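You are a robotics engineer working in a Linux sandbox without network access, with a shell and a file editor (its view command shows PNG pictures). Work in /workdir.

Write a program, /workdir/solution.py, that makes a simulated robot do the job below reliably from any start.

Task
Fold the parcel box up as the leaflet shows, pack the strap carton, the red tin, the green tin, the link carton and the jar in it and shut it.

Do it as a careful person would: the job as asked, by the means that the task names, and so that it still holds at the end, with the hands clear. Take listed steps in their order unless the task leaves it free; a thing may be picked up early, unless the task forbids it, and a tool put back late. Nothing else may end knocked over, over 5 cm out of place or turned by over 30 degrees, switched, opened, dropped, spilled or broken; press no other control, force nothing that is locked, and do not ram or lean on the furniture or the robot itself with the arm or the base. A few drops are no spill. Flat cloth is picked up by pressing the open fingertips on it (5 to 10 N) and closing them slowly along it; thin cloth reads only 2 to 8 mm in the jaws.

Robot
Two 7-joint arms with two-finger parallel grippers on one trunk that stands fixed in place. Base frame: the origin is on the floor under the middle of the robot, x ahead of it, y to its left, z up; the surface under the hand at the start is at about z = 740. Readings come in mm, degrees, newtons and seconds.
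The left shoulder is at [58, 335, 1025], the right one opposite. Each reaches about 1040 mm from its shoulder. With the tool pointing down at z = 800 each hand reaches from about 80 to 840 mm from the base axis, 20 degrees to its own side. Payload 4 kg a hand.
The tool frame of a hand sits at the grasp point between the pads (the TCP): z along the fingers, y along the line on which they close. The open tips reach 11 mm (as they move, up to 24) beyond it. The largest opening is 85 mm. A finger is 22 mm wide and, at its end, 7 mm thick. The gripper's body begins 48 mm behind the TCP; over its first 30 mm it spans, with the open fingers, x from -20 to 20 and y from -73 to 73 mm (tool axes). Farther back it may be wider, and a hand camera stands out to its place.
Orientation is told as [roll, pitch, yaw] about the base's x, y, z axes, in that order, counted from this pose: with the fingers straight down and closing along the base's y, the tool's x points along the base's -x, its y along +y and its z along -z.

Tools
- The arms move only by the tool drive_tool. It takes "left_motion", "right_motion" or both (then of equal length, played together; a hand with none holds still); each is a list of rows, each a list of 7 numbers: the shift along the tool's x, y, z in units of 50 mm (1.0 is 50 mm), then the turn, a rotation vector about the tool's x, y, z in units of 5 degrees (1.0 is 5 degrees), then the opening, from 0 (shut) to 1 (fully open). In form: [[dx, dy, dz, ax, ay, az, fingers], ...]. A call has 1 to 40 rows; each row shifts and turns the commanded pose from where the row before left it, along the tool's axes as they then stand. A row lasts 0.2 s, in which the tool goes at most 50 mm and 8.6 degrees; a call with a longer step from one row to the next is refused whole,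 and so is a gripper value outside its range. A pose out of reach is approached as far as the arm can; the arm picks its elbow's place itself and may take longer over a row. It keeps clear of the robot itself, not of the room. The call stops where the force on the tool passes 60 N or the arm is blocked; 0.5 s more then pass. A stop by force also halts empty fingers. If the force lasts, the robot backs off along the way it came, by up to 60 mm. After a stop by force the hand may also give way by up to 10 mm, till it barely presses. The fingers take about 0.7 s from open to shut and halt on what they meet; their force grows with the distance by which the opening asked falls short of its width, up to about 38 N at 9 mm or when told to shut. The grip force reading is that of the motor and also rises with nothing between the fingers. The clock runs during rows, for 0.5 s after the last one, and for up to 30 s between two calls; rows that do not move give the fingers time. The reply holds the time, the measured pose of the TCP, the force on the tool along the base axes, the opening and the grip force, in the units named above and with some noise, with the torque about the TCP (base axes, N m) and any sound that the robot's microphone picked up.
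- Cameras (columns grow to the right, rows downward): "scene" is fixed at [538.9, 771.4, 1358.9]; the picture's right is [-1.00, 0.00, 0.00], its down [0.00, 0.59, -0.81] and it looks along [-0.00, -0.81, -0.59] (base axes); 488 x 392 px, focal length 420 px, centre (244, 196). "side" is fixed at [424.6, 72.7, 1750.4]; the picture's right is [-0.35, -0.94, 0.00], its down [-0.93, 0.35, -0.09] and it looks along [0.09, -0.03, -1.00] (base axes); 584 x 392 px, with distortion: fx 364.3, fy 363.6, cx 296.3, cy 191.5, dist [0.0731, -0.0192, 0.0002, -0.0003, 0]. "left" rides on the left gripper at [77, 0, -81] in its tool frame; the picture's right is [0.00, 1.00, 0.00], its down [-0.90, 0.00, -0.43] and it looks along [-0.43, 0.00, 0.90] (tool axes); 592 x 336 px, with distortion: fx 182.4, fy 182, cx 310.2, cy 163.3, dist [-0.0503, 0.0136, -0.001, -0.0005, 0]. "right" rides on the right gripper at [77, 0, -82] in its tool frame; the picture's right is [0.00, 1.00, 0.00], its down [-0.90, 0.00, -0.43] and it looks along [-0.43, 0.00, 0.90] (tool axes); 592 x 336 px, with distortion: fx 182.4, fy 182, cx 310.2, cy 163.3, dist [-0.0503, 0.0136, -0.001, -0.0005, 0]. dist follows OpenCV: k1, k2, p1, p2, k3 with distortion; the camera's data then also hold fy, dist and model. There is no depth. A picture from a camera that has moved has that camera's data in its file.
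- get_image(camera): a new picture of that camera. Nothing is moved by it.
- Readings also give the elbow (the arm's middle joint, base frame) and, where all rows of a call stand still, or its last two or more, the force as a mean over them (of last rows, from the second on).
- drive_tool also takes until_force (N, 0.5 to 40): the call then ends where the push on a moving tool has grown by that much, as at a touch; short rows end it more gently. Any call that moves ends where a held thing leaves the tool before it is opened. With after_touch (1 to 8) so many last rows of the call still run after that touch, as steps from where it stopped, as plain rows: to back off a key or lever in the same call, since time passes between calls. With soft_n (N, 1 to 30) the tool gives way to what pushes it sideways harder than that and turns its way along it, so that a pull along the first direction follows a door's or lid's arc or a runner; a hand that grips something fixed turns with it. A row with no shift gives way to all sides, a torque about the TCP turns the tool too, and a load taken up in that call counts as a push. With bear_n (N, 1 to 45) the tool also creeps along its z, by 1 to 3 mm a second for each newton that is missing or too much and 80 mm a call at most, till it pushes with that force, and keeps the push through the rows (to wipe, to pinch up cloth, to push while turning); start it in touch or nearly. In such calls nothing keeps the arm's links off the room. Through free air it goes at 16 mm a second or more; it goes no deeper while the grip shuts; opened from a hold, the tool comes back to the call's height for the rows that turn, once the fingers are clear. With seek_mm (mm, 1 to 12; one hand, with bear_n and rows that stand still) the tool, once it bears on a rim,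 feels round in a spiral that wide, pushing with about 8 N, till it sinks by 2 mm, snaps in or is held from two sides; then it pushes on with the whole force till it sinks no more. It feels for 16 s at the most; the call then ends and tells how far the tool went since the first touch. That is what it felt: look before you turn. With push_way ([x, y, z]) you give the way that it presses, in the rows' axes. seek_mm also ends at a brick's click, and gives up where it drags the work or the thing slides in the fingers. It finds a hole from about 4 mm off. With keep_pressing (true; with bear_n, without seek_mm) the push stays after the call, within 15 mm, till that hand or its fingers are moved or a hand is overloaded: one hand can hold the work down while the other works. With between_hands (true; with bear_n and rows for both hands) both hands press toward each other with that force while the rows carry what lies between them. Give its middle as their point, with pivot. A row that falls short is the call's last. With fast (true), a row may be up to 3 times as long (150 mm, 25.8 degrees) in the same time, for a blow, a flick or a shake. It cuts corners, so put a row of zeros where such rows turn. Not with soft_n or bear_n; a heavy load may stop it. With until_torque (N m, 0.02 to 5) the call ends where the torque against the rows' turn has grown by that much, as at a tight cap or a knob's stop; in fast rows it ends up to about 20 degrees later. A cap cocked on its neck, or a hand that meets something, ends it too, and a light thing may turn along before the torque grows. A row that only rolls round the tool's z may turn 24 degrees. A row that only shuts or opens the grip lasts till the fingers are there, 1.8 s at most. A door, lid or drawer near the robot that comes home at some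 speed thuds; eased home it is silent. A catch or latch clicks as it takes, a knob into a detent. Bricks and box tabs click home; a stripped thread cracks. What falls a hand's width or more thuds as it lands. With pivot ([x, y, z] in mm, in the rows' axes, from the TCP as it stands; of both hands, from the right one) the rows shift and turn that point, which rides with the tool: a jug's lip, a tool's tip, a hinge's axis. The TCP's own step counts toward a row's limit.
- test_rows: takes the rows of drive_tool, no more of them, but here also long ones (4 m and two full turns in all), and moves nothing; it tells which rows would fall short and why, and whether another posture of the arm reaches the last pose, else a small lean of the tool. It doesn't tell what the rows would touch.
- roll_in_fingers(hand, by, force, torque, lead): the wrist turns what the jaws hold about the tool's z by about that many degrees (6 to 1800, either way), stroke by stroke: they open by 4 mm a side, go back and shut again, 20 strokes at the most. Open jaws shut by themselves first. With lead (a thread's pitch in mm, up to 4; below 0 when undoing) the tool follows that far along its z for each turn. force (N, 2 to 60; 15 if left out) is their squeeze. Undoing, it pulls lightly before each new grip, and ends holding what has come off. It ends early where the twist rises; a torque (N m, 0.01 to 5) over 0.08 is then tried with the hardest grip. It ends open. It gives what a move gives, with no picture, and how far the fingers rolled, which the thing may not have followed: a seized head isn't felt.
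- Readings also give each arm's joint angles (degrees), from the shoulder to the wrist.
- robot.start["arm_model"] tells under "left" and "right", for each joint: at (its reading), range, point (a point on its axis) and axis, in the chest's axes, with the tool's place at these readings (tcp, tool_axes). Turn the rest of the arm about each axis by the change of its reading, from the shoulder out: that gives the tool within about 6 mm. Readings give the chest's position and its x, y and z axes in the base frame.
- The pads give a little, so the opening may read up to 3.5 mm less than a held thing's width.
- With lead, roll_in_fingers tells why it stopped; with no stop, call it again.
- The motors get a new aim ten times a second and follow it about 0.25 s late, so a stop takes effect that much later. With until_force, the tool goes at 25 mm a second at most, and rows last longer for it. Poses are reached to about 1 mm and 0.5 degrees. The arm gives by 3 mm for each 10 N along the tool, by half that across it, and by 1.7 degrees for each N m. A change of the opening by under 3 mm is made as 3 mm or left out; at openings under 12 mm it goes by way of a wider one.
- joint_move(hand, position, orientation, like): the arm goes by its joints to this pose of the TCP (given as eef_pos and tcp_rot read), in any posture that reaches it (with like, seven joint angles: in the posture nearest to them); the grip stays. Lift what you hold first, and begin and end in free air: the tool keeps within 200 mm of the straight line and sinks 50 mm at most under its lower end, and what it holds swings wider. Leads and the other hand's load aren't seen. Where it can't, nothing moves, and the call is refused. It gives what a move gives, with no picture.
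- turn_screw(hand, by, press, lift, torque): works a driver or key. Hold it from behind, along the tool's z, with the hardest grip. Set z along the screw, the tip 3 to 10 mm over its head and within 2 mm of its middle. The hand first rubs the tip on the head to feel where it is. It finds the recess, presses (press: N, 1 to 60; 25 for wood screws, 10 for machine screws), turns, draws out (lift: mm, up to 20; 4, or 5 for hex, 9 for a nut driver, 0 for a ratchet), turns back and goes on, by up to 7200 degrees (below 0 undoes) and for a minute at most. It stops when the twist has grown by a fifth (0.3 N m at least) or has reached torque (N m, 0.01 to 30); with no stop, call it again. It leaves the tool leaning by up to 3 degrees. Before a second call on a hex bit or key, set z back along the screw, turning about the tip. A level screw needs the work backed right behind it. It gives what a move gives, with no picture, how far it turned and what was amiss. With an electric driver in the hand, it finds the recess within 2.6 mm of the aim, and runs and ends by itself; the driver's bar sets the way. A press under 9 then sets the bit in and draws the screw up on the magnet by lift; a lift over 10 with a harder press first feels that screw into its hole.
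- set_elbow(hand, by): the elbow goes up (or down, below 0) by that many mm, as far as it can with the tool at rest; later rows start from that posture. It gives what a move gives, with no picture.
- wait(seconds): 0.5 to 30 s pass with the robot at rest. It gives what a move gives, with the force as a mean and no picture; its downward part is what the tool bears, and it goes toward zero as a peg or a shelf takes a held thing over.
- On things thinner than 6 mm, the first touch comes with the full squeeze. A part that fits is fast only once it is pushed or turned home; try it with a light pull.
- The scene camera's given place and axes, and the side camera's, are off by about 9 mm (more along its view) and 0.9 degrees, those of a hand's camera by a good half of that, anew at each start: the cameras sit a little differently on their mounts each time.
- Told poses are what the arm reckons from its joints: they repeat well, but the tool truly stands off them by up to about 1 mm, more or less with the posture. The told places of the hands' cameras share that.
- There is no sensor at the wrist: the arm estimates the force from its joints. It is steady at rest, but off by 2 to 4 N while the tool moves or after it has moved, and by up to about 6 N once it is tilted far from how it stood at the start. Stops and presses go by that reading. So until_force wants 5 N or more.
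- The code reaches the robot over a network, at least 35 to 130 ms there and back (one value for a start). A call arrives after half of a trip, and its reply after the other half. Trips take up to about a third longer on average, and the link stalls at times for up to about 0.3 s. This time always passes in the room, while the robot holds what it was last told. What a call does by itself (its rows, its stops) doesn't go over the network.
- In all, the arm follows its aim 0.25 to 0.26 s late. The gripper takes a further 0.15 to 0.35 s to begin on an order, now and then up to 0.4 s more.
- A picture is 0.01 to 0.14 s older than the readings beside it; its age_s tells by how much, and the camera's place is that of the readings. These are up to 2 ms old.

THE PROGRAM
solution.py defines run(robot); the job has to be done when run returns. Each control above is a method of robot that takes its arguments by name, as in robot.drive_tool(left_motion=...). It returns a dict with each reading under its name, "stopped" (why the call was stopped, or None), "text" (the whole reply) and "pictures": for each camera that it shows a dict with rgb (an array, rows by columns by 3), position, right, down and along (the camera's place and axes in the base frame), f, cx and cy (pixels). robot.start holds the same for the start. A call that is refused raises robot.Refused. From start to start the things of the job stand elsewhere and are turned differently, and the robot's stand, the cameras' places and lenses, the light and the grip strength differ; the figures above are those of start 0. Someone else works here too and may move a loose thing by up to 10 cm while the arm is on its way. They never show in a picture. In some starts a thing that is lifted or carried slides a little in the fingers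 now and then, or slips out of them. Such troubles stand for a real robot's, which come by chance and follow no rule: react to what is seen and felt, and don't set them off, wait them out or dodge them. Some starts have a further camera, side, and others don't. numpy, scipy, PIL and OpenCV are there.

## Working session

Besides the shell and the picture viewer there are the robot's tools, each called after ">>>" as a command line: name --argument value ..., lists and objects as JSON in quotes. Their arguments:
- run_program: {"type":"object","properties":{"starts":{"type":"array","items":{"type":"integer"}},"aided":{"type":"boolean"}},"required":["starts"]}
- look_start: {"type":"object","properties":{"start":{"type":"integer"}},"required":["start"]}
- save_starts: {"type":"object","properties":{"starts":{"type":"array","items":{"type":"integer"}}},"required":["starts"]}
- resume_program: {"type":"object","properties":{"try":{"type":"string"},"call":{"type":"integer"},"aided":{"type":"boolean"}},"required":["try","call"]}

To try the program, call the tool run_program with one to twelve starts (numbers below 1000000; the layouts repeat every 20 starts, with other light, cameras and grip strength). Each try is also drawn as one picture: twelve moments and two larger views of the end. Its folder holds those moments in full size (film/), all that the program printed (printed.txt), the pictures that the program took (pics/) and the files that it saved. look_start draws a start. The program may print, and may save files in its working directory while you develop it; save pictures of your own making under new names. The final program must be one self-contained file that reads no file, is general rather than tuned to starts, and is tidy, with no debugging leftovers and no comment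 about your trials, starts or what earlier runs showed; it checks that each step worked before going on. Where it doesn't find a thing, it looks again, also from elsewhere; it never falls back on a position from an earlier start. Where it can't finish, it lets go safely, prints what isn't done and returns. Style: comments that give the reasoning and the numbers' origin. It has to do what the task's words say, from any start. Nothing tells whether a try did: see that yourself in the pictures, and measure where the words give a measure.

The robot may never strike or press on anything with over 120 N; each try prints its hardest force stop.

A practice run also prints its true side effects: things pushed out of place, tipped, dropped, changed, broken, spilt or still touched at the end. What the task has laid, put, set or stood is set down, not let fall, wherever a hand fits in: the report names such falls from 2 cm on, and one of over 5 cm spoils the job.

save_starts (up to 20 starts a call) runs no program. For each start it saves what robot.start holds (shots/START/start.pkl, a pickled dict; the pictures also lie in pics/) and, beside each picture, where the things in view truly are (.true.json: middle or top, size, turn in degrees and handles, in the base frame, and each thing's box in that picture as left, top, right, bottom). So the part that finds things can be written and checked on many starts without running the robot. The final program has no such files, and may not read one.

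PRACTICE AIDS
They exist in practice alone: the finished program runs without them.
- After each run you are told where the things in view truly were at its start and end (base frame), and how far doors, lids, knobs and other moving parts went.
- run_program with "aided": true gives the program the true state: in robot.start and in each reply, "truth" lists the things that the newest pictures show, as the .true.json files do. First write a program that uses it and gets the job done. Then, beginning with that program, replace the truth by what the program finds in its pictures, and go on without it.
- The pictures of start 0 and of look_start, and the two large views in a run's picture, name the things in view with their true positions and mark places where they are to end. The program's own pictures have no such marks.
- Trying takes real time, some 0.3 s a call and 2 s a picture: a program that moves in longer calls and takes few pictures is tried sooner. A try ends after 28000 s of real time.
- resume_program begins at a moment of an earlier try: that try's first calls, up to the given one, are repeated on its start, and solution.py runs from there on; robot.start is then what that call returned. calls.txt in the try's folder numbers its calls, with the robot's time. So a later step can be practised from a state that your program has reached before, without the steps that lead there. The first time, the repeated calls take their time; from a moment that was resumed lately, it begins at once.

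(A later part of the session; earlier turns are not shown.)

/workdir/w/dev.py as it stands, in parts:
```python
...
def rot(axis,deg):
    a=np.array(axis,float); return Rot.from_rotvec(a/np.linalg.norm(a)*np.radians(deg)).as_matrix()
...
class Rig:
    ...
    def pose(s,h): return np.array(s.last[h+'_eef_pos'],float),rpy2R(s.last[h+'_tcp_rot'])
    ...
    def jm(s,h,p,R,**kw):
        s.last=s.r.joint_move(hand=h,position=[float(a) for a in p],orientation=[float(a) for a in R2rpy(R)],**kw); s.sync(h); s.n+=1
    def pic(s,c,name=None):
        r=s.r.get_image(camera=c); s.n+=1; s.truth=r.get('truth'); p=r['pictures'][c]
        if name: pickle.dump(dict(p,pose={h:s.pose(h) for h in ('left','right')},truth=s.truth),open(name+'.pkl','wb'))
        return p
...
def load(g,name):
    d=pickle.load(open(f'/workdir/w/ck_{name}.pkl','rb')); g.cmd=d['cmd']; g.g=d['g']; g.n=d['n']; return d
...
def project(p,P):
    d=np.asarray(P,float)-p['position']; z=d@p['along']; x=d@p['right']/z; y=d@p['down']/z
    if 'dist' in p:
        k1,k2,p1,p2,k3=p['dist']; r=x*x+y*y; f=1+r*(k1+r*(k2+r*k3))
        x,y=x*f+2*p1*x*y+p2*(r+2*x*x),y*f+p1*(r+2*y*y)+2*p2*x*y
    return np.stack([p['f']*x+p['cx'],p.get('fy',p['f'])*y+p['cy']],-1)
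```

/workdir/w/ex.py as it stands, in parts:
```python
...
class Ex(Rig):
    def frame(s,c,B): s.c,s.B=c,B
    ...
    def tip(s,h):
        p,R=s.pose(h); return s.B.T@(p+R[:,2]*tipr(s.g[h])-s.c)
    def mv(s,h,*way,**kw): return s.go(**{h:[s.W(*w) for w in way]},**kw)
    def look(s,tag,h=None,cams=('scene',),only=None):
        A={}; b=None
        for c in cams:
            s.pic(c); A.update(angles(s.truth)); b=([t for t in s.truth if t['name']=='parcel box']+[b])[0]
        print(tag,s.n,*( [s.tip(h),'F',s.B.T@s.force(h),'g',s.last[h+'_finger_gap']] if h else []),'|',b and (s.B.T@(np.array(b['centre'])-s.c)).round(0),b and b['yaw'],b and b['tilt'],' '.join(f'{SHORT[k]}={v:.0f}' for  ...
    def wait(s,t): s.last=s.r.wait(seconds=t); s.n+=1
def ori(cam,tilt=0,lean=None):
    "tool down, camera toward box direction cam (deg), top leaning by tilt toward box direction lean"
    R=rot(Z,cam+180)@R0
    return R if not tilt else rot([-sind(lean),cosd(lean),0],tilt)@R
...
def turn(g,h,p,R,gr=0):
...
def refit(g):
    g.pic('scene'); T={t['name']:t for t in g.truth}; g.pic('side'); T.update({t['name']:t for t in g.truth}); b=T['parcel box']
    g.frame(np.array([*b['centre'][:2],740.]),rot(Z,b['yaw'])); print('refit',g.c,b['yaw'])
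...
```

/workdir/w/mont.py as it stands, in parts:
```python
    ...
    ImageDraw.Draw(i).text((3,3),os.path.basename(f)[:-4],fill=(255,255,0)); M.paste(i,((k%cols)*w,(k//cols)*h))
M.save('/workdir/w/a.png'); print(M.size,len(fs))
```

```bash
cd /workdir; tail -3 runs/037_start17/calls.txt; cat >> w/ex.py <<'E'

def press(g):
    w='right'; R=ori(0); o=('Flap','Lid','B','Lw','Rw'); cams=('scene','side')
    g.mv(w,((0,-45,90),R,0),still=3)
    for z in (60,52,47,44,41):
        g.mv(w,((0,-45,z),R,0),step=3,still=2); g.look(z,w,cams,o)
    g.wait(6)
    for z in (48,70,150): g.mv(w,((0,-45,z),R,0),step=4); g.look(z,w,cams,o)
    g.wait(30); g.look('end',w,cams,o); g.pic('right')
E
cat > solution.py <<'E'
import sys; sys.path.insert(0,'/workdir/w')
from ex import *
def run(robot):
    g=Ex(robot); refit(g)
    press(g)
E
```

```text
311 566.4 s wait
312 566.5 s get_image
313 566.6 s get_image
```

>>> resume_program --try "runs/037_start17" --call 313 --aided true

```text
start 17: the program ran to its end; ended at 623 s after 32 calls; force stops 0; side effects: none; picture: runs/038_start17/film.png
truly, at the start (base frame, mm): parcel box middle [428.0, 11.0, 741.0], turned -94.0 degrees; strap carton middle [389.0, 269.0, 749.0], turned -45.0 degrees; parcel box inside top [430.0, 10.0, 743.0], turned -94.0 degrees; red tin middle [250.0, 263.0, 752.0], turned -135.0 degrees; green tin middle [291.0, -189.0, 752.0], turned 27.0 degrees; link carton middle [473.0, -269.0, 749.0], turned -45.0 degrees; jar middle [443.0, -204.0, 754.0], turned -139.0 degrees; parcel box right back ear middle [510.0, -123.0, 741.0], turned to 0.0 degrees (shut 90.0, open 0.0); parcel box left back ear middle [526.0, 132.0, 741.0], turned to 0.0 degrees (shut 90.0, open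 0.0); parcel box right side middle [420.0, -117.0, 741.0], turned to 0.0 degrees (shut 90.0, open 0.0); parcel box left side middle [436.0, 138.0, 741.0], turned to 0.0 degrees (shut 90.0, open 0.0); parcel box right lid wing middle [599.0, -119.0, 741.0], turned to 0.0 degrees (shut 90.0, open 0.0); parcel box left lid wing middle [614.0, 117.0, 741.0], turned to 0.0 degrees (shut 90.0, open 0.0); parcel box right front ear middle [327.0, -111.0, 741.0], turned to -0.0 degrees (shut 90.0, open 0.0); parcel box left front ear middle [344.0, 144.0, 741.0], turned to -0.0 degrees (shut 90.0, open 0.0); parcel box back wall middle [519.0, 5.0, 741.0], turned to -0.0 degrees (shut 90.0, open 0.0)
truly, at the end (base frame, mm): parcel box middle [372.0, 10.0, 741.0], turned -99.0 degrees; strap carton middle [389.0, 269.0, 749.0], turned -45.0 degrees; parcel box inside top [374.0, 10.0, 743.0], turned -99.0 degrees; red tin middle [250.0, 263.0, 752.0], turned -135.0 degrees; green tin middle [291.0, -189.0, 752.0], turned 27.0 degrees; link carton middle [473.0, -269.0, 749.0], turned -45.0 degrees; jar middle [443.0, -204.0, 754.0], turned -139.0 degrees; parcel box left side middle [388.0, 115.0, 763.0], turned to 89.6 degrees (shut 90.0, open 0.0); parcel box wall top middle [307.0, 20.0, 785.0], turned to 87.1 degrees (shut 90.0, open 0.0); parcel box left lid wing middle [392.0, 109.0, 766.0], turned to 92.1 degrees (shut 90.0, open 0.0); parcel box lid middle [379.0, 9.0, 782.0], turned to 94.9 degrees (shut 90.0, open 0.0); parcel box inner wall middle [311.0, 19.0, 764.0], turned to 91.9 degrees (shut 90.0, open 0.0); parcel box lid flap middle [315.0, 18.0, 762.0], turned to 84.6 degrees (shut 90.0, open 0.0); parcel box front wall middle [304.0, 20.0, 763.0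], turned to 89.3 degrees (shut 90.0, open 0.0); parcel box left back ear middle [450.0, 81.0, 763.0], turned to 89.5 degrees (shut 90.0, open 0.0); parcel box right lid wing middle [362.0, -91.0, 766.0], turned to 93.8 degrees (shut 90.0, open 0.0)
truly, parts that move: parcel box right back ear turns from 90 (shut) to 0 (open) degrees: 0 at the start, 0 to 0 on the way, 0 at the end; parcel box left back ear turns from 90 (shut) to 0 (open) degrees: 0 at the start, 0 to 90.1 on the way, 89.5 at the end; parcel box right side turns from 90 (shut) to 0 (open) degrees: 0 at the start, 0 to 89.6 on the way, 89.6 at the end; parcel box left side turns from 90 (shut) to 0 (open) degrees: 0 at the start, 0 to 89.6 on the way, 89.6 at the end; parcel box right lid wing turns from 90 (shut) to 0 (open) degrees: 0 at the start, 0 to 94.5 on the way, 93.8 at the end; parcel box left lid wing turns from 90 (shut) to 0 (open) degrees: 0 at the start, 0 to 109.8 on the way, 92.1 at the end; parcel box right front ear turns from 90 (shut) to 0 (open) degrees: -0 at the start, -0 to -0 on the way, -0 at the end; parcel box left front ear turns from 90 (shut) to 0 (open) degrees: -0 at the start, -0 to -0 on the way, -0 at the end
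refit [372.  10. 740.] -99.0
60 6 [ -0.4 -45.6  60.5] F [ 0.6 -3.1  3.5] g 0.0 | [0. 0. 1.] -99.0 0 Flap=90 Lid=87 Lw=93 Rw=94 B=86
52 9 [ -0.4 -46.1  52.7] F [ 0.4 -2.9  3.4] g 0.0 | [0. 0. 1.] -99.0 0 Flap=89 Lid=90 Lw=92 Rw=94 B=87
47 12 [ -0.7 -46.1  48. ] F [ 0.1 -2.2  4.9] g 0.0 | [0. 0. 1.] -99.0 0 Flap=87 Lid=92 Lw=92 Rw=94 B=87
44 15 [ -0.1 -45.9  44.6] F [ 0.5 -2.2  4.9] g 0.0 | [0. 0. 1.] -99.0 0 Flap=86 Lid=94 Lw=92 Rw=94 B=87
41 18 [ -0.2 -45.9  41.8] F [ 1.2 -2.3  5.5] g 0.0 | [0. 0. 1.] -99.0 0 Flap=85 Lid=95 Lw=92 Rw=94 B=87
48 22 [  0.6 -45.9  48. ] F [ 0.9 -1.7  2. ] g 0.0 | [0. 0. 1.] -99.0 0 Flap=85 Lid=95 Rw=94 Lw=92 B=87
70 25 [ -0.9 -45.5  70.3] F [ 1.3 -1.5  1.4] g 0.0 | [0. 0. 1.] -99.0 0 Flap=85 Lid=95 Lw=92 Rw=94 B=87
150 28 [ -0.5 -45.6 150.5] F [ 2.4 -2.7  1. ] g 0.0 | [0. 0. 1.] -99.0 0 Lw=92 Lid=95 Flap=85 Rw=94
end 31 [ -0.5 -45.6 150.3] F [ 2.6 -2.7  1. ] g 0.0 | [0. 0. 1.] -99.0 0 Lw=92 Lid=95 Flap=85 Rw=94
```

```bash
cd /workdir; cat > w/ortho.py <<'E'
import pickle,json,glob,cv2,numpy as np
from dev import *
tiles=[]
S=4.0
xs=np.arange(1100,60,-S); ys=np.arange(620,-620,-S)
P=np.stack([*np.meshgrid(xs,ys,indexing='ij'),np.full((len(xs),len(ys)),741.)],-1)
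for n in range(20):
    d=pickle.load(open(f'/workdir/shots/{n}/start.pkl','rb'))
    ims=[];ok=[]
    for c in ('left','right','scene','side'):
        if c not in d['pictures']: continue
        p={k:(np.array(v) if isinstance(v,list) else v) for k,v in d['pictures'][c].items()}
        uv=project(p,P).astype(np.float32); z=(P-p['position'])@p['along']
        im=cv2.remap(np.asarray(p['rgb']),uv[...,0],uv[...,1],cv2.INTER_LINEAR).astype(float)
        h,w=p['rgb'].shape[:2]; m=(z>0)&(uv[...,0]>0)&(uv[...,0]<w-1)&(uv[...,1]>0)&(uv[...,1]<h-1)
        if c in('left','right'):
            g=cv2.imread('/workdir/w/grip.png',0); m&=cv2.remap(g,uv[...,0],uv[...,1],cv2.INTER_NEAREST)<128
        sat=np.abs(im[...,0]-im[...,2])/(im.sum(-1)+30)
        ims.append(im); ok.append(np.where(m,sat+(1 if c in('left','right') else 0),-1))
    k=np.argmax(ok,0); im=np.take_along_axis(np.array(ims),k[None,...,None],0)[0].astype(np.uint8).copy()
    for x in (200,400,600,800): cv2.line(im,(0,int((1100-x)/S)),(8,int((1100-x)/S)),(255,255,0),1)
    cv2.line(im,(int(620/S),len(xs)-10),(int(620/S),len(xs)),(255,255,0),1)
    cv2.putText(im,str(n),(12,16),0,.55,(255,255,0),2); tiles.append(im)
M=np.vstack([np.hstack(tiles[i:i+5]) for i in range(0,20,5)]); cv2.imwrite('/workdir/w/a.png',M[...,::-1]); print(M.shape)
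for n in range(20):
    T={}
    for f in glob.glob(f'/workdir/shots/{n}/pics/*.true.json'):
        j=json.load(open(f)); T.update({t['name']:t for t in (j if isinstance(j,list) else j['things'])})
    b=T['parcel box']; B=rot(Z,b['yaw'])
    print(n,b['centre'],b['yaw'],*[f"{k[:3]}{(B.T@(np.array(T[k]['centre'])-b['centre']))[:2].round().astype(int).tolist()}" for k in ('strap carton','red tin','green tin','link carton','jar') if k in T])
E
cd w; python3 ortho.py
```

```text
(1040, 1550, 3)
0 [448.0, 89.0, 741.0] -124.0 str[-230, -21] red[-339, 103] gre[212, 126] lin[141, 323] jar[41, 374]
1 [499.0, -126.0, 741.0] 68.0 str[240, -58] red[196, 186] gre[-322, 71] lin[-206, -32] jar[-218, 89]
2 [509.0, 23.0, 741.0] -74.0 str[-234, 200] red[-204, 82] gre[285, -92] lin[232, 121] jar[296, 10]
3 [578.0, -27.0, 741.0] 100.0 str[228, -61] red[191, 127] gre[-319, 73] lin[-268, 165] jar[-166, -148]
4 [461.0, -7.0, 741.0] -124.0 str[-280, 41] red[-160, -156] gre[241, 126] lin[233, 232] jar[63, 326]
5 [444.0, -42.0, 741.0] -102.0 str[-219, -112] red[-326, 101] gre[176, 42] lin[161, 280] jar[345, 64]
6 [563.0, 31.0, 741.0] 79.0 str[189, 152] red[257, 207] gre[-206, 148] lin[-333, 17] jar[-257, -34]
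7 [565.0, -55.0, 741.0] 83.0 str[294, 25] red[259, 151] gre[-202, 73] lin[-116, -196] jar[-213, -10]
8 [423.0, -93.0, 741.0] -55.0 str[-227, 121] red[-336, 51] gre[193, -161] lin[250, 74] jar[87, -252]
9 [530.0, -82.0, 741.0] -82.0 str[-237, 26] red[-337, -35] gre[187, 11] lin[283, -20] jar[204, 182]
10 [355.0, 38.0, 741.0] -120.0 str[-277, 52] red[-122, -178] gre[252, 249] lin[303, 187] jar[198, 141]
11 [403.0, -50.0, 741.0] -83.0 str[-287, 241] red[-253, -17] gre[282, 87] lin[295, 10] jar[194, 160]
12 [468.0, -69.0, 741.0] -103.0 str[-341, -24] red[-214, -164] gre[214, 33] lin[234, 133] jar[125, 301]
13 [447.0, 91.0, 741.0] -106.0 str[-235, -86] red[-198, 162] gre[241, 42] lin[283, -33] jar[300, 105]
14 [450.0, 6.0, 741.0] -77.0 str[-338, -40] red[-214, 105] gre[353, 13] lin[248, -71] jar[355, -96]
15 [437.0, 56.0, 741.0] -95.0 str[-234, 142] red[-317, 77] gre[300, 91] lin[261, -50] jar[189, 34]
16 [396.0, -111.0, 741.0] -93.0 str[-241, 185] red[-251, -86] gre[227, 9] lin[349, 71] jar[258, -63]
17 [428.0, 11.0, 741.0] -94.0 str[-255, -57] red[-239, -195] gre[209, -123] lin[276, 64] jar[213, 30]
18 [413.0, 12.0, 741.0] -94.0 str[-231, 91] red[-239, -19] gre[192, 0] lin[300, -2] jar[197, 149]
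19 [435.0, -126.0, 741.0] -79.0 str[-196, 299] red[-248, 163] gre[240, 114] lin[316, -48] jar[257, 28]
```

View /workdir/w/a.png

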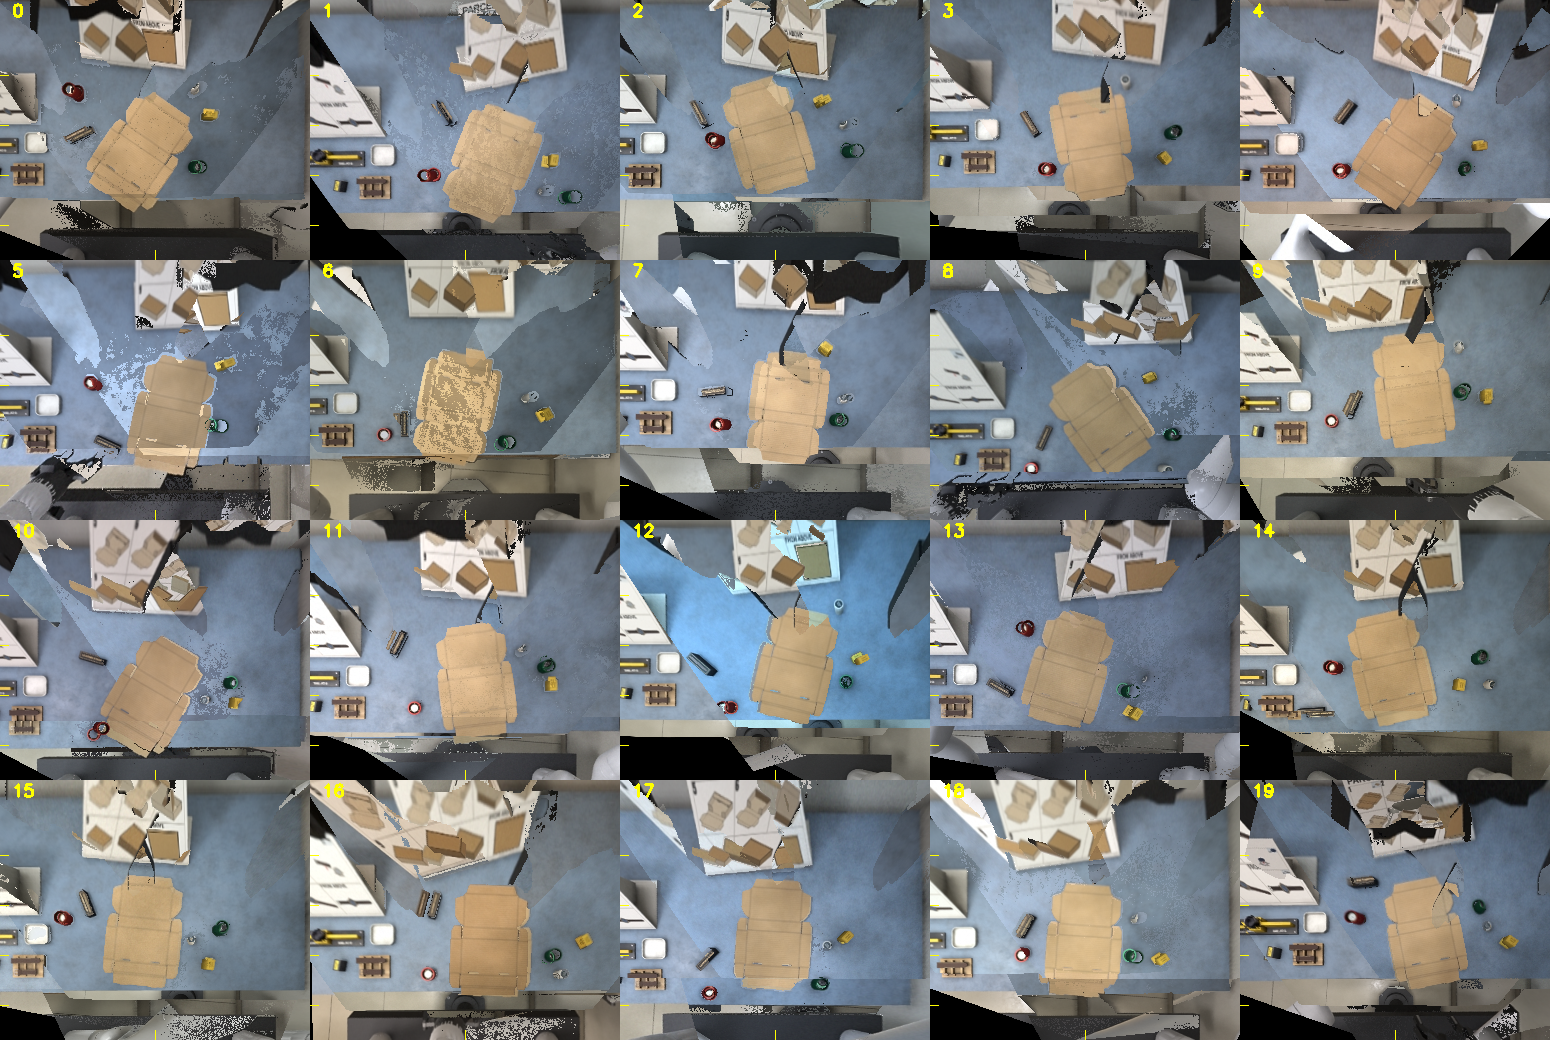

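```bash
cd /workdir; cat > solution.py <<'E'
import sys; sys.path.insert(0,'/workdir/w')
from ex import *
def run(robot):
    g=Ex(robot); g.frame(np.array([0,0,740.]),np.eye(3))
    g.mv('left',((450,450,250),ori(180),0))
    h='right'
    turn(g,h,(450,-150,150),ori(0))
    def rep(tag):
        j=np.array(g.last[h+'_joint angles']); e=np.array(g.last[h+'_elbow']); p,R=g.pose(h); w=p-R[:,2]*309.5
        print(tag,'tip',g.tip(h).round(),'j',j.round(),'el',e.round(),'fa_az',round(np.degrees(np.arctan2(*(w-e)[[1,0]]))),'sw_az',round(np.degrees(np.arctan2(w[1]+335,w[0]-58))),'d',round(np.linalg.norm(w-[58,-335,1025])))
    for x,y in ((450,-150),(650,-150),(700,-60),(450,0),(300,0),(220,0),(180,0),(220,100),(300,-200),(250,-300),(450,-400),(450,100),(450,0)):
        g.mv(h,((x,y,70),ori(0),0)); rep((x,y))
    turn(g,h,(450,0,70),ori(-90)); rep('out')
    for x,y in ((350,0),(280,0),(240,0),(200,0),(280,0)):
        g.mv(h,((x,y,70),ori(-90),0)); rep((x,y))
    for a in (-100,-110,-120,-130,-140):
        g.mv(h,((280,0,70),ori(a),0)); rep(a)
    r=robot.test_rows(right_motion=[[0,0,0,0,0,3,0],[0,0,0,0,0,-9,0],[0,0,-30,0,0,0,0]]); print({k:v for k,v in r.items()})
    print(g.last['text']); print(g.last.keys())
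E
```

```text
(no output)
```

>>> run_program --starts '[17]' --aided true

```text
start 17: the program ran to its end; ended at 43 s after 27 calls; force stops 0; side effects: none; picture: runs/039_start17/film.png
truly, at the start (base frame, mm): parcel box middle [428.0, 11.0, 741.0], turned -94.0 degrees; strap carton middle [389.0, 269.0, 749.0], turned -45.0 degrees; parcel box inside top [430.0, 10.0, 743.0], turned -94.0 degrees; red tin middle [250.0, 263.0, 752.0], turned -135.0 degrees; green tin middle [291.0, -189.0, 752.0], turned 27.0 degrees; link carton middle [473.0, -269.0, 749.0], turned -45.0 degrees; jar middle [443.0, -204.0, 754.0], turned -139.0 degrees; parcel box right back ear middle [510.0, -123.0, 741.0], turned to 0.0 degrees (shut 90.0, open 0.0); parcel box left back ear middle [526.0, 132.0, 741.0], turned to 0.0 degrees (shut 90.0, open 0.0); parcel box right side middle [420.0, -117.0, 741.0], turned to 0.0 degrees (shut 90.0, open 0.0); parcel box left side middle [436.0, 138.0, 741.0], turned to 0.0 degrees (shut 90.0, open 0.0); parcel box right lid wing middle [599.0, -119.0, 741.0], turned to 0.0 degrees (shut 90.0, open 0.0); parcel box left lid wing middle [614.0, 117.0, 741.0], turned to 0.0 degrees (shut 90.0, open 0.0); parcel box right front ear middle [327.0, -111.0, 741.0], turned to -0.0 degrees (shut 90.0, open 0.0); parcel box left front ear middle [344.0, 144.0, 741.0], turned to -0.0 degrees (shut 90.0, open 0.0); parcel box back wall middle [519.0, 5.0, 741.0], turned to -0.0 degrees (shut 90.0, open 0.0)
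truly, at the end (base frame, mm): parcel box middle [428.0, 11.0, 741.0], turned -94.0 degrees; strap carton middle [389.0, 269.0, 749.0], turned -45.0 degrees; parcel box inside top [430.0, 10.0, 743.0], turned -94.0 degrees; red tin middle [250.0, 263.0, 752.0], turned -135.0 degrees; green tin middle [291.0, -189.0, 752.0], turned 27.0 degrees; link carton middle [473.0, -269.0, 749.0], turned -45.0 degrees; jar middle [414.0, -250.0, 754.0], turned -140.0 degrees; parcel box inner wall middle [288.0, 20.0, 741.0], turned to 0.0 degrees (shut 90.0, open 0.0); parcel box wall top middle [313.0, 18.0, 741.0], turned to -0.0 degrees (shut 90.0, open 0.0); parcel box front wall middle [337.0, 16.0, 741.0], turned to -0.0 degrees (shut 90.0, open 0.0); parcel box left front ear middle [344.0, 144.0, 741.0], turned to -0.0 degrees (shut 90.0, open 0.0); parcel box right front ear middle [327.0, -111.0, 741.0], turned to -0.0 degrees (shut 90.0, open 0.0); parcel box left side middle [436.0, 138.0, 741.0], turned to 0.0 degrees (shut 90.0, open 0.0); parcel box right side middle [420.0, -117.0, 741.0], turned to 0.0 degrees (shut 90.0, open 0.0); parcel box back wall middle [519.0, 5.0, 741.0], turned to -0.0 degrees (shut 90.0, open 0.0); dish middle [430.0, 475.0, 747.0], turned -90.0 degrees
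truly, parts that move: parcel box right back ear turns from 90 (shut) to 0 (open) degrees: 0 at the start, 0 to 0 on the way, 0 at the end; parcel box left back ear turns from 90 (shut) to 0 (open) degrees: 0 at the start, 0 to 0 on the way, 0 at the end; parcel box right side turns from 90 (shut) to 0 (open) degrees: 0 at the start, 0 to 0 on the way, 0 at the end; parcel box left side turns from 90 (shut) to 0 (open) degrees: 0 at the start, 0 to 0 on the way, 0 at the end; parcel box right lid wing turns from 90 (shut) to 0 (open) degrees: 0 at the start, 0 to 0 on the way, 0 at the end; parcel box left lid wing turns from 90 (shut) to 0 (open) degrees: 0 at the start, 0 to 0 on the way, 0 at the end; parcel box right front ear turns from 90 (shut) to 0 (open) degrees: -0 at the start, -0 to -0 on the way, -0 at the end; parcel box left front ear turns from 90 (shut) to 0 (open) degrees: -0 at the start, -0 to -0 on the way, -0 at the end
l box front wall', 'centre': [337.0, 16.0, 741.0], 'moves': 'turns', 'axis': [0.07, 1.0, 0.0], 'pivot': [359.0, 15.0, 741.0], 'now': -0.0, 'shut_open': [90.0, 0.0]}, {'name': 'parcel box left front ear', 'centre': [344.0, 144.0, 741.0], 'handles': [[322.0, 137.0, 741.0]], 'moves': 'turns', 'axis': [0.07, 1.0, 0.0], 'pivot': [371.0, 143.0, 741.0], 'now': -0.0, 'shut_open': [90.0, 0.0]}, {'name': 'parcel box right front ear', 'centre': [327.0, -111.0, 741.0], 'handles': [[307.0, -106.0, 741.0]], 'moves': 'turns', 'axis': [0.07, 1.0, 0.0], 'pivot': [354.0, -114.0, 741.0], 'now': -0.0, 'shut_open': [90.0, 0.0]}, {'name': 'parcel box left side', 'centre': [436.0, 138.0, 741.0], 'moves': 'turns', 'axis': [1.0, -0.07, 0.0], 'pivot': [435.0, 117.0, 741.0], 'now': 0.0, 'shut_open': [90.0, 0.0]}, {'name': 'parcel box right side', 'centre': [420.0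, -117.0, 741.0], 'moves': 'turns', 'axis': [-1.0, 0.07, 0.0], 'pivot': [421.0, -96.0, 741.0], 'now': 0.0, 'shut_open': [90.0, 0.0]}, {'name': 'parcel box back wall', 'centre': [519.0, 5.0, 741.0], 'moves': 'turns', 'axis': [-0.07, -1.0, 0.0], 'pivot': [497.0, 6.0, 741.0], 'now': -0.0, 'shut_open': [90.0, 0.0]}, {'name': 'dish', 'centre': [430.0, 475.0, 747.0], 'size': [90.0, 80.0, 14.0], 'yaw': -90.0, 'tilt': 0, 'foot_top_z': [740.0, 754.0]}], 'pictures': {}}
time_s: 42.8
left_eef_pos: [450.2, 450.0, 1014.4]
left_tcp_rot: [-0.1, -0.3, -0.2]
left_ft_force: [-1.1, 0.5, 0.1]
left_ft_torque: [-0.05, -0.07, 0.04]
left_finger_gap: 0.0
left_finger_force: 31.6
left_joint angles: [-60.8, 28.7, -66.0, 93.1, 26.8, 75.7, 170.9]
left_elbow: [148.0, 506.1, 1397.1]
right_eef_pos: [290.2, 20.5, 833.9]
right_tcp_rot: [0.2, 0.0, 40.0]
right_ft_force: [-0.8, 1.2, 1.4]
right_ft_torque: [-0.15, -0.06, 0.13]
right_finger_gap: 0.0
right_finger_force: 32.5
right_joint angles: [80.3, 34.2, 34.5, 110.0, -27.5, 44.1, -170.2]
right_elbow: [107.2, -94.8, 1371.1]
right joints allow a turn about the tool's z of: [20.0, -360.0]
chest position: [0.1, -0.1, 1024.8]
chest axes: [[1.0, 0.0, 0.0], [0.0, 1.0, 0.0], [0.0, 0.0, 1.0]]
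dict_keys(['stopped', 'text', 'time_s', 'left_eef_pos', 'left_tcp_rot', 'left_ft_force', 'left_ft_torque', 'left_finger_gap', 'left_finger_force', 'left_joint angles', 'left_elbow', 'right_eef_pos', 'right_tcp_rot', 'right_ft_force', 'right_ft_torque', 'right_finger_gap', 'right_finger_force', 'right_joint angles', 'right_elbow', "right joints allow a turn about the tool's z of", 'chest position', 'chest axes', 'truth', 'pictures'])
```

```bash
cd /workdir; cut -c1-420 runs/039_start17/printed.txt | head -40
```

```text
(450, -150) tip [ 450. -150.   69.] j [ 18.  33. -10. 107.   8.  41. -32.] el [ 279. -267. 1379.] fa_az 34 sw_az 25 d 450
(650, -150) tip [ 649. -150.   69.] j [ 12.  53. -10.  63.   9.  65. -22.] el [ 391. -264. 1276.] fa_az 24 sw_az 17 d 633
(700, -60) tip [700. -60.  70.] j [ 21.  67.  -9.  32.   8.  81. -26.] el [ 423. -198. 1191.] fa_az 27 sw_az 23 d 710
(450, 0) tip [450.   0.  70.] j [ 34.  41. -10.  90.   9.  50. -47.] el [ 290. -181. 1344.] fa_az 49 sw_az 41 d 529
(300, 0) tip [300.  -0.  70.] j [ 47.  31. -10. 111.   8.  39. -62.] el [ 210. -177. 1387.] fa_az 63 sw_az 54 d 430
(220, 0) tip [220.   0.  70.] j [ 57.  27. -10. 118.   8.  35. -72.] el [ 169. -174. 1400.] fa_az 74 sw_az 64 d 391
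(180, 0) tip [181.   1.  70.] j [ 63.  26.  -9. 121.   7.  34. -78.] el [ 148. -171. 1405.] fa_az 79 sw_az 70 d 376
(220, 100) tip [220. 101.  69.] j [ 63.  36. -10. 100.   8.  45. -77.] el [ 177. -115. 1367.] fa_az 79 sw_az 70 d 481
(300, -200) tip [ 300. -200.   70.] j [ 19.  19. -11. 135.   7.  27. -36.] el [ 189. -291. 1424.] fa_az 39 sw_az 29 d 301
  TXT ['right hand out of reach, approached as far as the arm can: row 3 (row 3: joint 4 at its end (1 is at the shoulder); short by 22.0 mm and 0.0 degrees)']
(250, -300) tip [ 260. -280.   70.] j [-19.  17. -39. 145.  26.  24. -43.] el [ 169. -375. 1429.] fa_az 46 sw_az 15 d 241
(450, -400) tip [ 459. -380.   70.] j [-32.  35. -35. 111.  29.  43. -21.] el [ 259. -461. 1371.] fa_az 22 sw_az -6 d 421
(450, 100) tip [460. 121.  71.] j [ 34.  55. -31.  66.  27.  66. -65.] el [ 345. -142. 1271.] fa_az 67 sw_az 49 d 620
(450, 0) tip [459.  21.  70.] j [ 24.  47. -31.  85.  27.  56. -62.] el [ 341. -214. 1316.] fa_az 63 sw_az 42 d 549
out tip [459.  20.  70.] j [  36.   43.   -8.   85.    6.   53. -136.] el [ 293. -166. 1334.] fa_az 48 sw_az 41 d 550
(350, 0) tip [360.  20.  70.] j [  44.   36.   -9.  101.    7.   44. -146.] el [ 241. -166. 1368.] fa_az 57 sw_az 50 d 481
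(280, 0) tip [291.  20.  70.] j [  51.   32.   -8.  109.    6.   40. -153.] el [ 202. -163. 1384.] fa_az 64 sw_az 57 d 440
(240, 0) tip [250.  20.  70.] j [  56.   30.   -7.  113.    6.   38. -157.] el [ 180. -162. 1391.] fa_az 69 sw_az 62 d 420
(200, 0) tip [210.  21.  70.] j [  63.   28.   -5.  116.    4.   36. -161.] el [ 155. -158. 1397.] fa_az 73 sw_az 67 d 404
(280, 0) tip [290.  20.  69.] j [  53.   32.   -5.  109.    4.   40. -150.] el [ 197. -158. 1384.] fa_az 62 sw_az 57 d 441
-100 tip [290.  20.  70.] j [  55.   31.   -2.  109.    1.   40. -158.] el [ 189. -154. 1385.] fa_az 60 sw_az 57 d 440
-110 tip [290.  20.  70.] j [  60.   31.    6.  109.   -5.   40. -162.] el [ 173. -144. 1385.] fa_az 54 sw_az 57 d 440
-120 tip [290.  21.  70.] j [  67.   31.   15.  110.  -12.   40. -165.] el [ 151. -129. 1383.] fa_az 47 sw_az 57 d 440
-130 tip [290.  21.  70.] j [  74.   32.   25.  110.  -20.   42. -167.] el [ 128. -112. 1378.] fa_az 39 sw_az 57 d 440
-140 tip [290.  21.  70.] j [  80.   34.   34.  110.  -28.   44. -170.] el [ 107.  -95. 1371.] fa_az 32 sw_az 57 d 441
{'stopped': None, 'text': 'right hand would fall short: row 3 (row 3: joint 6 at its end (1 is at the shoulder); short by 1077.0 mm and 0.0 degrees; no clear posture reaches the last pose from here)', 'right hand would fall short': 'row 3 (row 3: joint 6 at its end (1 is at the shoulder); short by 1077.0 mm and 0.0 degrees; no clear posture reaches the last pose from here)', 'truth': [{'name': 'parcel box', 'centre':
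time_s: 42.8
left_eef_pos: [450.2, 450.0, 1014.4]
left_tcp_rot: [-0.1, -0.3, -0.2]
left_ft_force: [-1.1, 0.5, 0.1]
left_ft_torque: [-0.05, -0.07, 0.04]
left_finger_gap: 0.0
left_finger_force: 31.6
left_joint angles: [-60.8, 28.7, -66.0, 93.1, 26.8, 75.7, 170.9]
left_elbow: [148.0, 506.1, 1397.1]
right_eef_pos: [290.2, 20.5, 833.9]
right_tcp_rot: [0.2, 0.0, 40.0]
right_ft_force: [-0.8, 1.2, 1.4]
right_ft_torque: [-0.15, -0.06, 0.13]
right_finger_gap: 0.0
```

```bash
cd /workdir/w; cat > t3.py <<'E'
import pickle,json,glob,cv2,numpy as np
from dev import *
tiles={k:[] for k in ('strap carton','red tin','green tin','link carton','jar')}
out=[]
for n in range(20):
    d=pickle.load(open(f'/workdir/shots/{n}/start.pkl','rb'))
    row=[]
    for c in ('left','right'):
        im=np.asarray(d['pictures'][c]['rgb']); f=cv2.GaussianBlur(im.astype(np.float32),(0,0),1); k=(f[...,0]-f[...,2])/(f[...,0]+f[...,2]+10); br=f.sum(-1)>120
        h,e=np.histogram(k[br],np.arange(-.6,.6,.02)); m=e[:-1]+.01
        row.append(f"{m[m<-.05][h[m<-.05].argmax()]:.2f}/{m[m>.16][h[m>.16].argmax()]:.2f}")
        j=json.load(open(f'/workdir/shots/{n}/pics/000_{c}.true.json'))
        for t in (j if isinstance(j,list) else j['things']):
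            if t['name'] in tiles and len(tiles[t['name']])<14:
                b=[v for k_,v in t.items() if 'box' in k_][0]; cx,cy=(b[0]+b[2])//2,(b[1]+b[3])//2
                if 30<cx<560 and 30<cy<200: tiles[t['name']].append(cv2.resize(im[int(cy)-28:int(cy)+28,int(cx)-28:int(cx)+28],None,fx=2,fy=2,interpolation=cv2.INTER_CUBIC))
    out.append(f"{n}: "+' '.join(row))
print(' | '.join(out))
N=min(len(v) for v in tiles.values()); M=np.vstack([np.hstack(v[:N]) for v in tiles.values()]); cv2.imwrite('a.png',M[...,::-1]); print(M.shape)
print({k:(v if k!='rgb' else v.dtype) for k,v in d['pictures']['left'].items()})
E
python3 t3.py
```

```text
Traceback (most recent call last):
  File "/workdir/w/t3.py", line 15, in <module>
    b=[v for k_,v in t.items() if 'box' in k_][0]; cx,cy=(b[0]+b[2])//2,(b[1]+b[3])//2
      ~~~~~~~~~~~~~~~~~~~~~~~~~~~~~~~~~~~~~~~~^^^
IndexError: list index out of range
```

View /workdir/w/a.png

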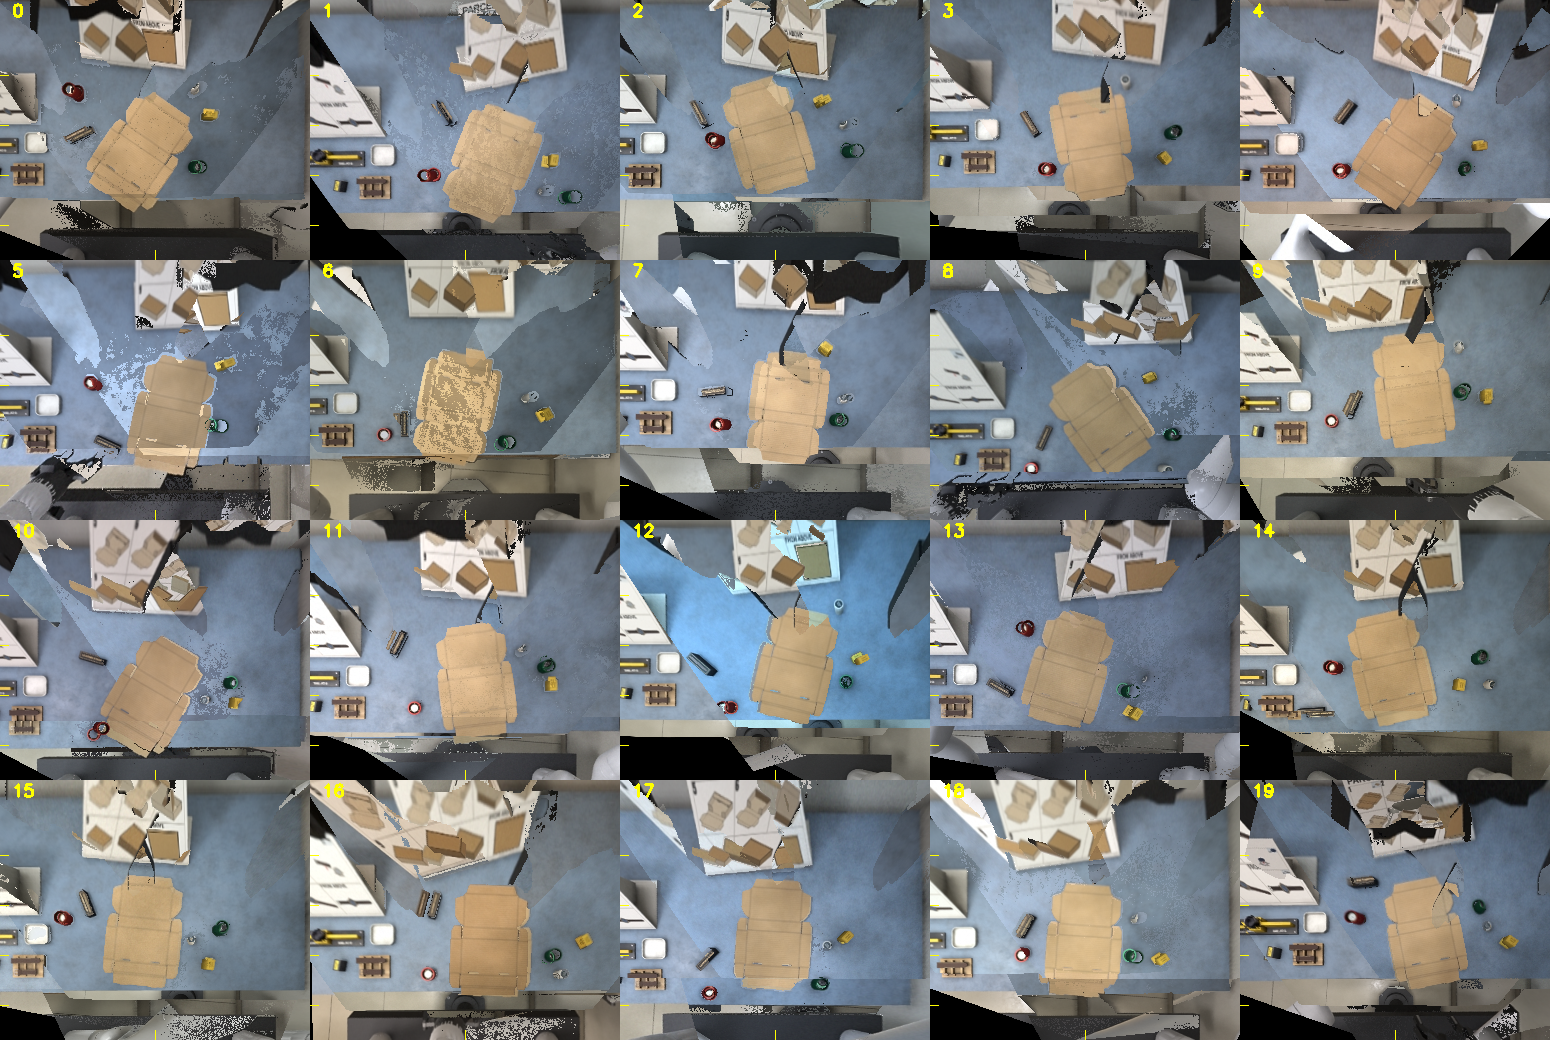

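```bash
cd /workdir/w; python3 - <<'E'
s=open('t3.py').read()
s=s.replace("b=[v for k_,v in t.items() if 'box' in k_][0]; cx,cy=(b[0]+b[2])//2,(b[1]+b[3])//2","cx,cy=project({k:np.array(v) for k,v in d['pictures'][c].items()},t['centre'])")
s=s.replace("<14","<12")
open('t3.py','w').write(s)
E
python3 t3.py && cp a.png b.png
```

```text
0: -0.09/0.23 -0.07/0.25 | 1: -0.13/0.19 -0.11/0.19 | 2: -0.13/0.19 -0.11/0.21 | 3: -0.13/0.19 -0.09/0.21 | 4: -0.07/0.25 -0.11/0.19 | 5: -0.15/0.17 -0.13/0.17 | 6: -0.09/0.23 -0.07/0.23 | 7: -0.13/0.19 -0.11/0.19 | 8: -0.15/0.17 -0.17/0.21 | 9: -0.07/0.23 -0.07/0.23 | 10: -0.11/0.21 -0.13/0.17 | 11: -0.11/0.21 -0.09/0.21 | 12: -0.11/0.21 -0.29/0.27 | 13: -0.13/0.19 -0.15/0.17 | 14: -0.07/0.25 -0.11/0.21 | 15: -0.09/0.23 -0.11/0.19 | 16: -0.09/0.21 -0.07/0.27 | 17: -0.13/0.19 -0.17/0.19 | 18: -0.09/0.21 -0.11/0.19 | 19: -0.11/0.21 -0.15/0.17
(560, 1344, 3)
{'position': array([ 299.2,    2.2, 1054.6]), 'right': array([ 0.,  1., -0.]), 'down': array([ 0.9, -0. ,  0.4]), 'along': array([ 0.4, -0. , -0.9]), 'f': 182.4, 'cx': 310.2, 'cy': 163.3, 'fy': 182.0, 'dist': array([-0.1,  0. , -0. , -0. ,  0. ]), 'model': 'radial', 'age_s': 0.02, 'rgb': dtype('uint8')}
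```

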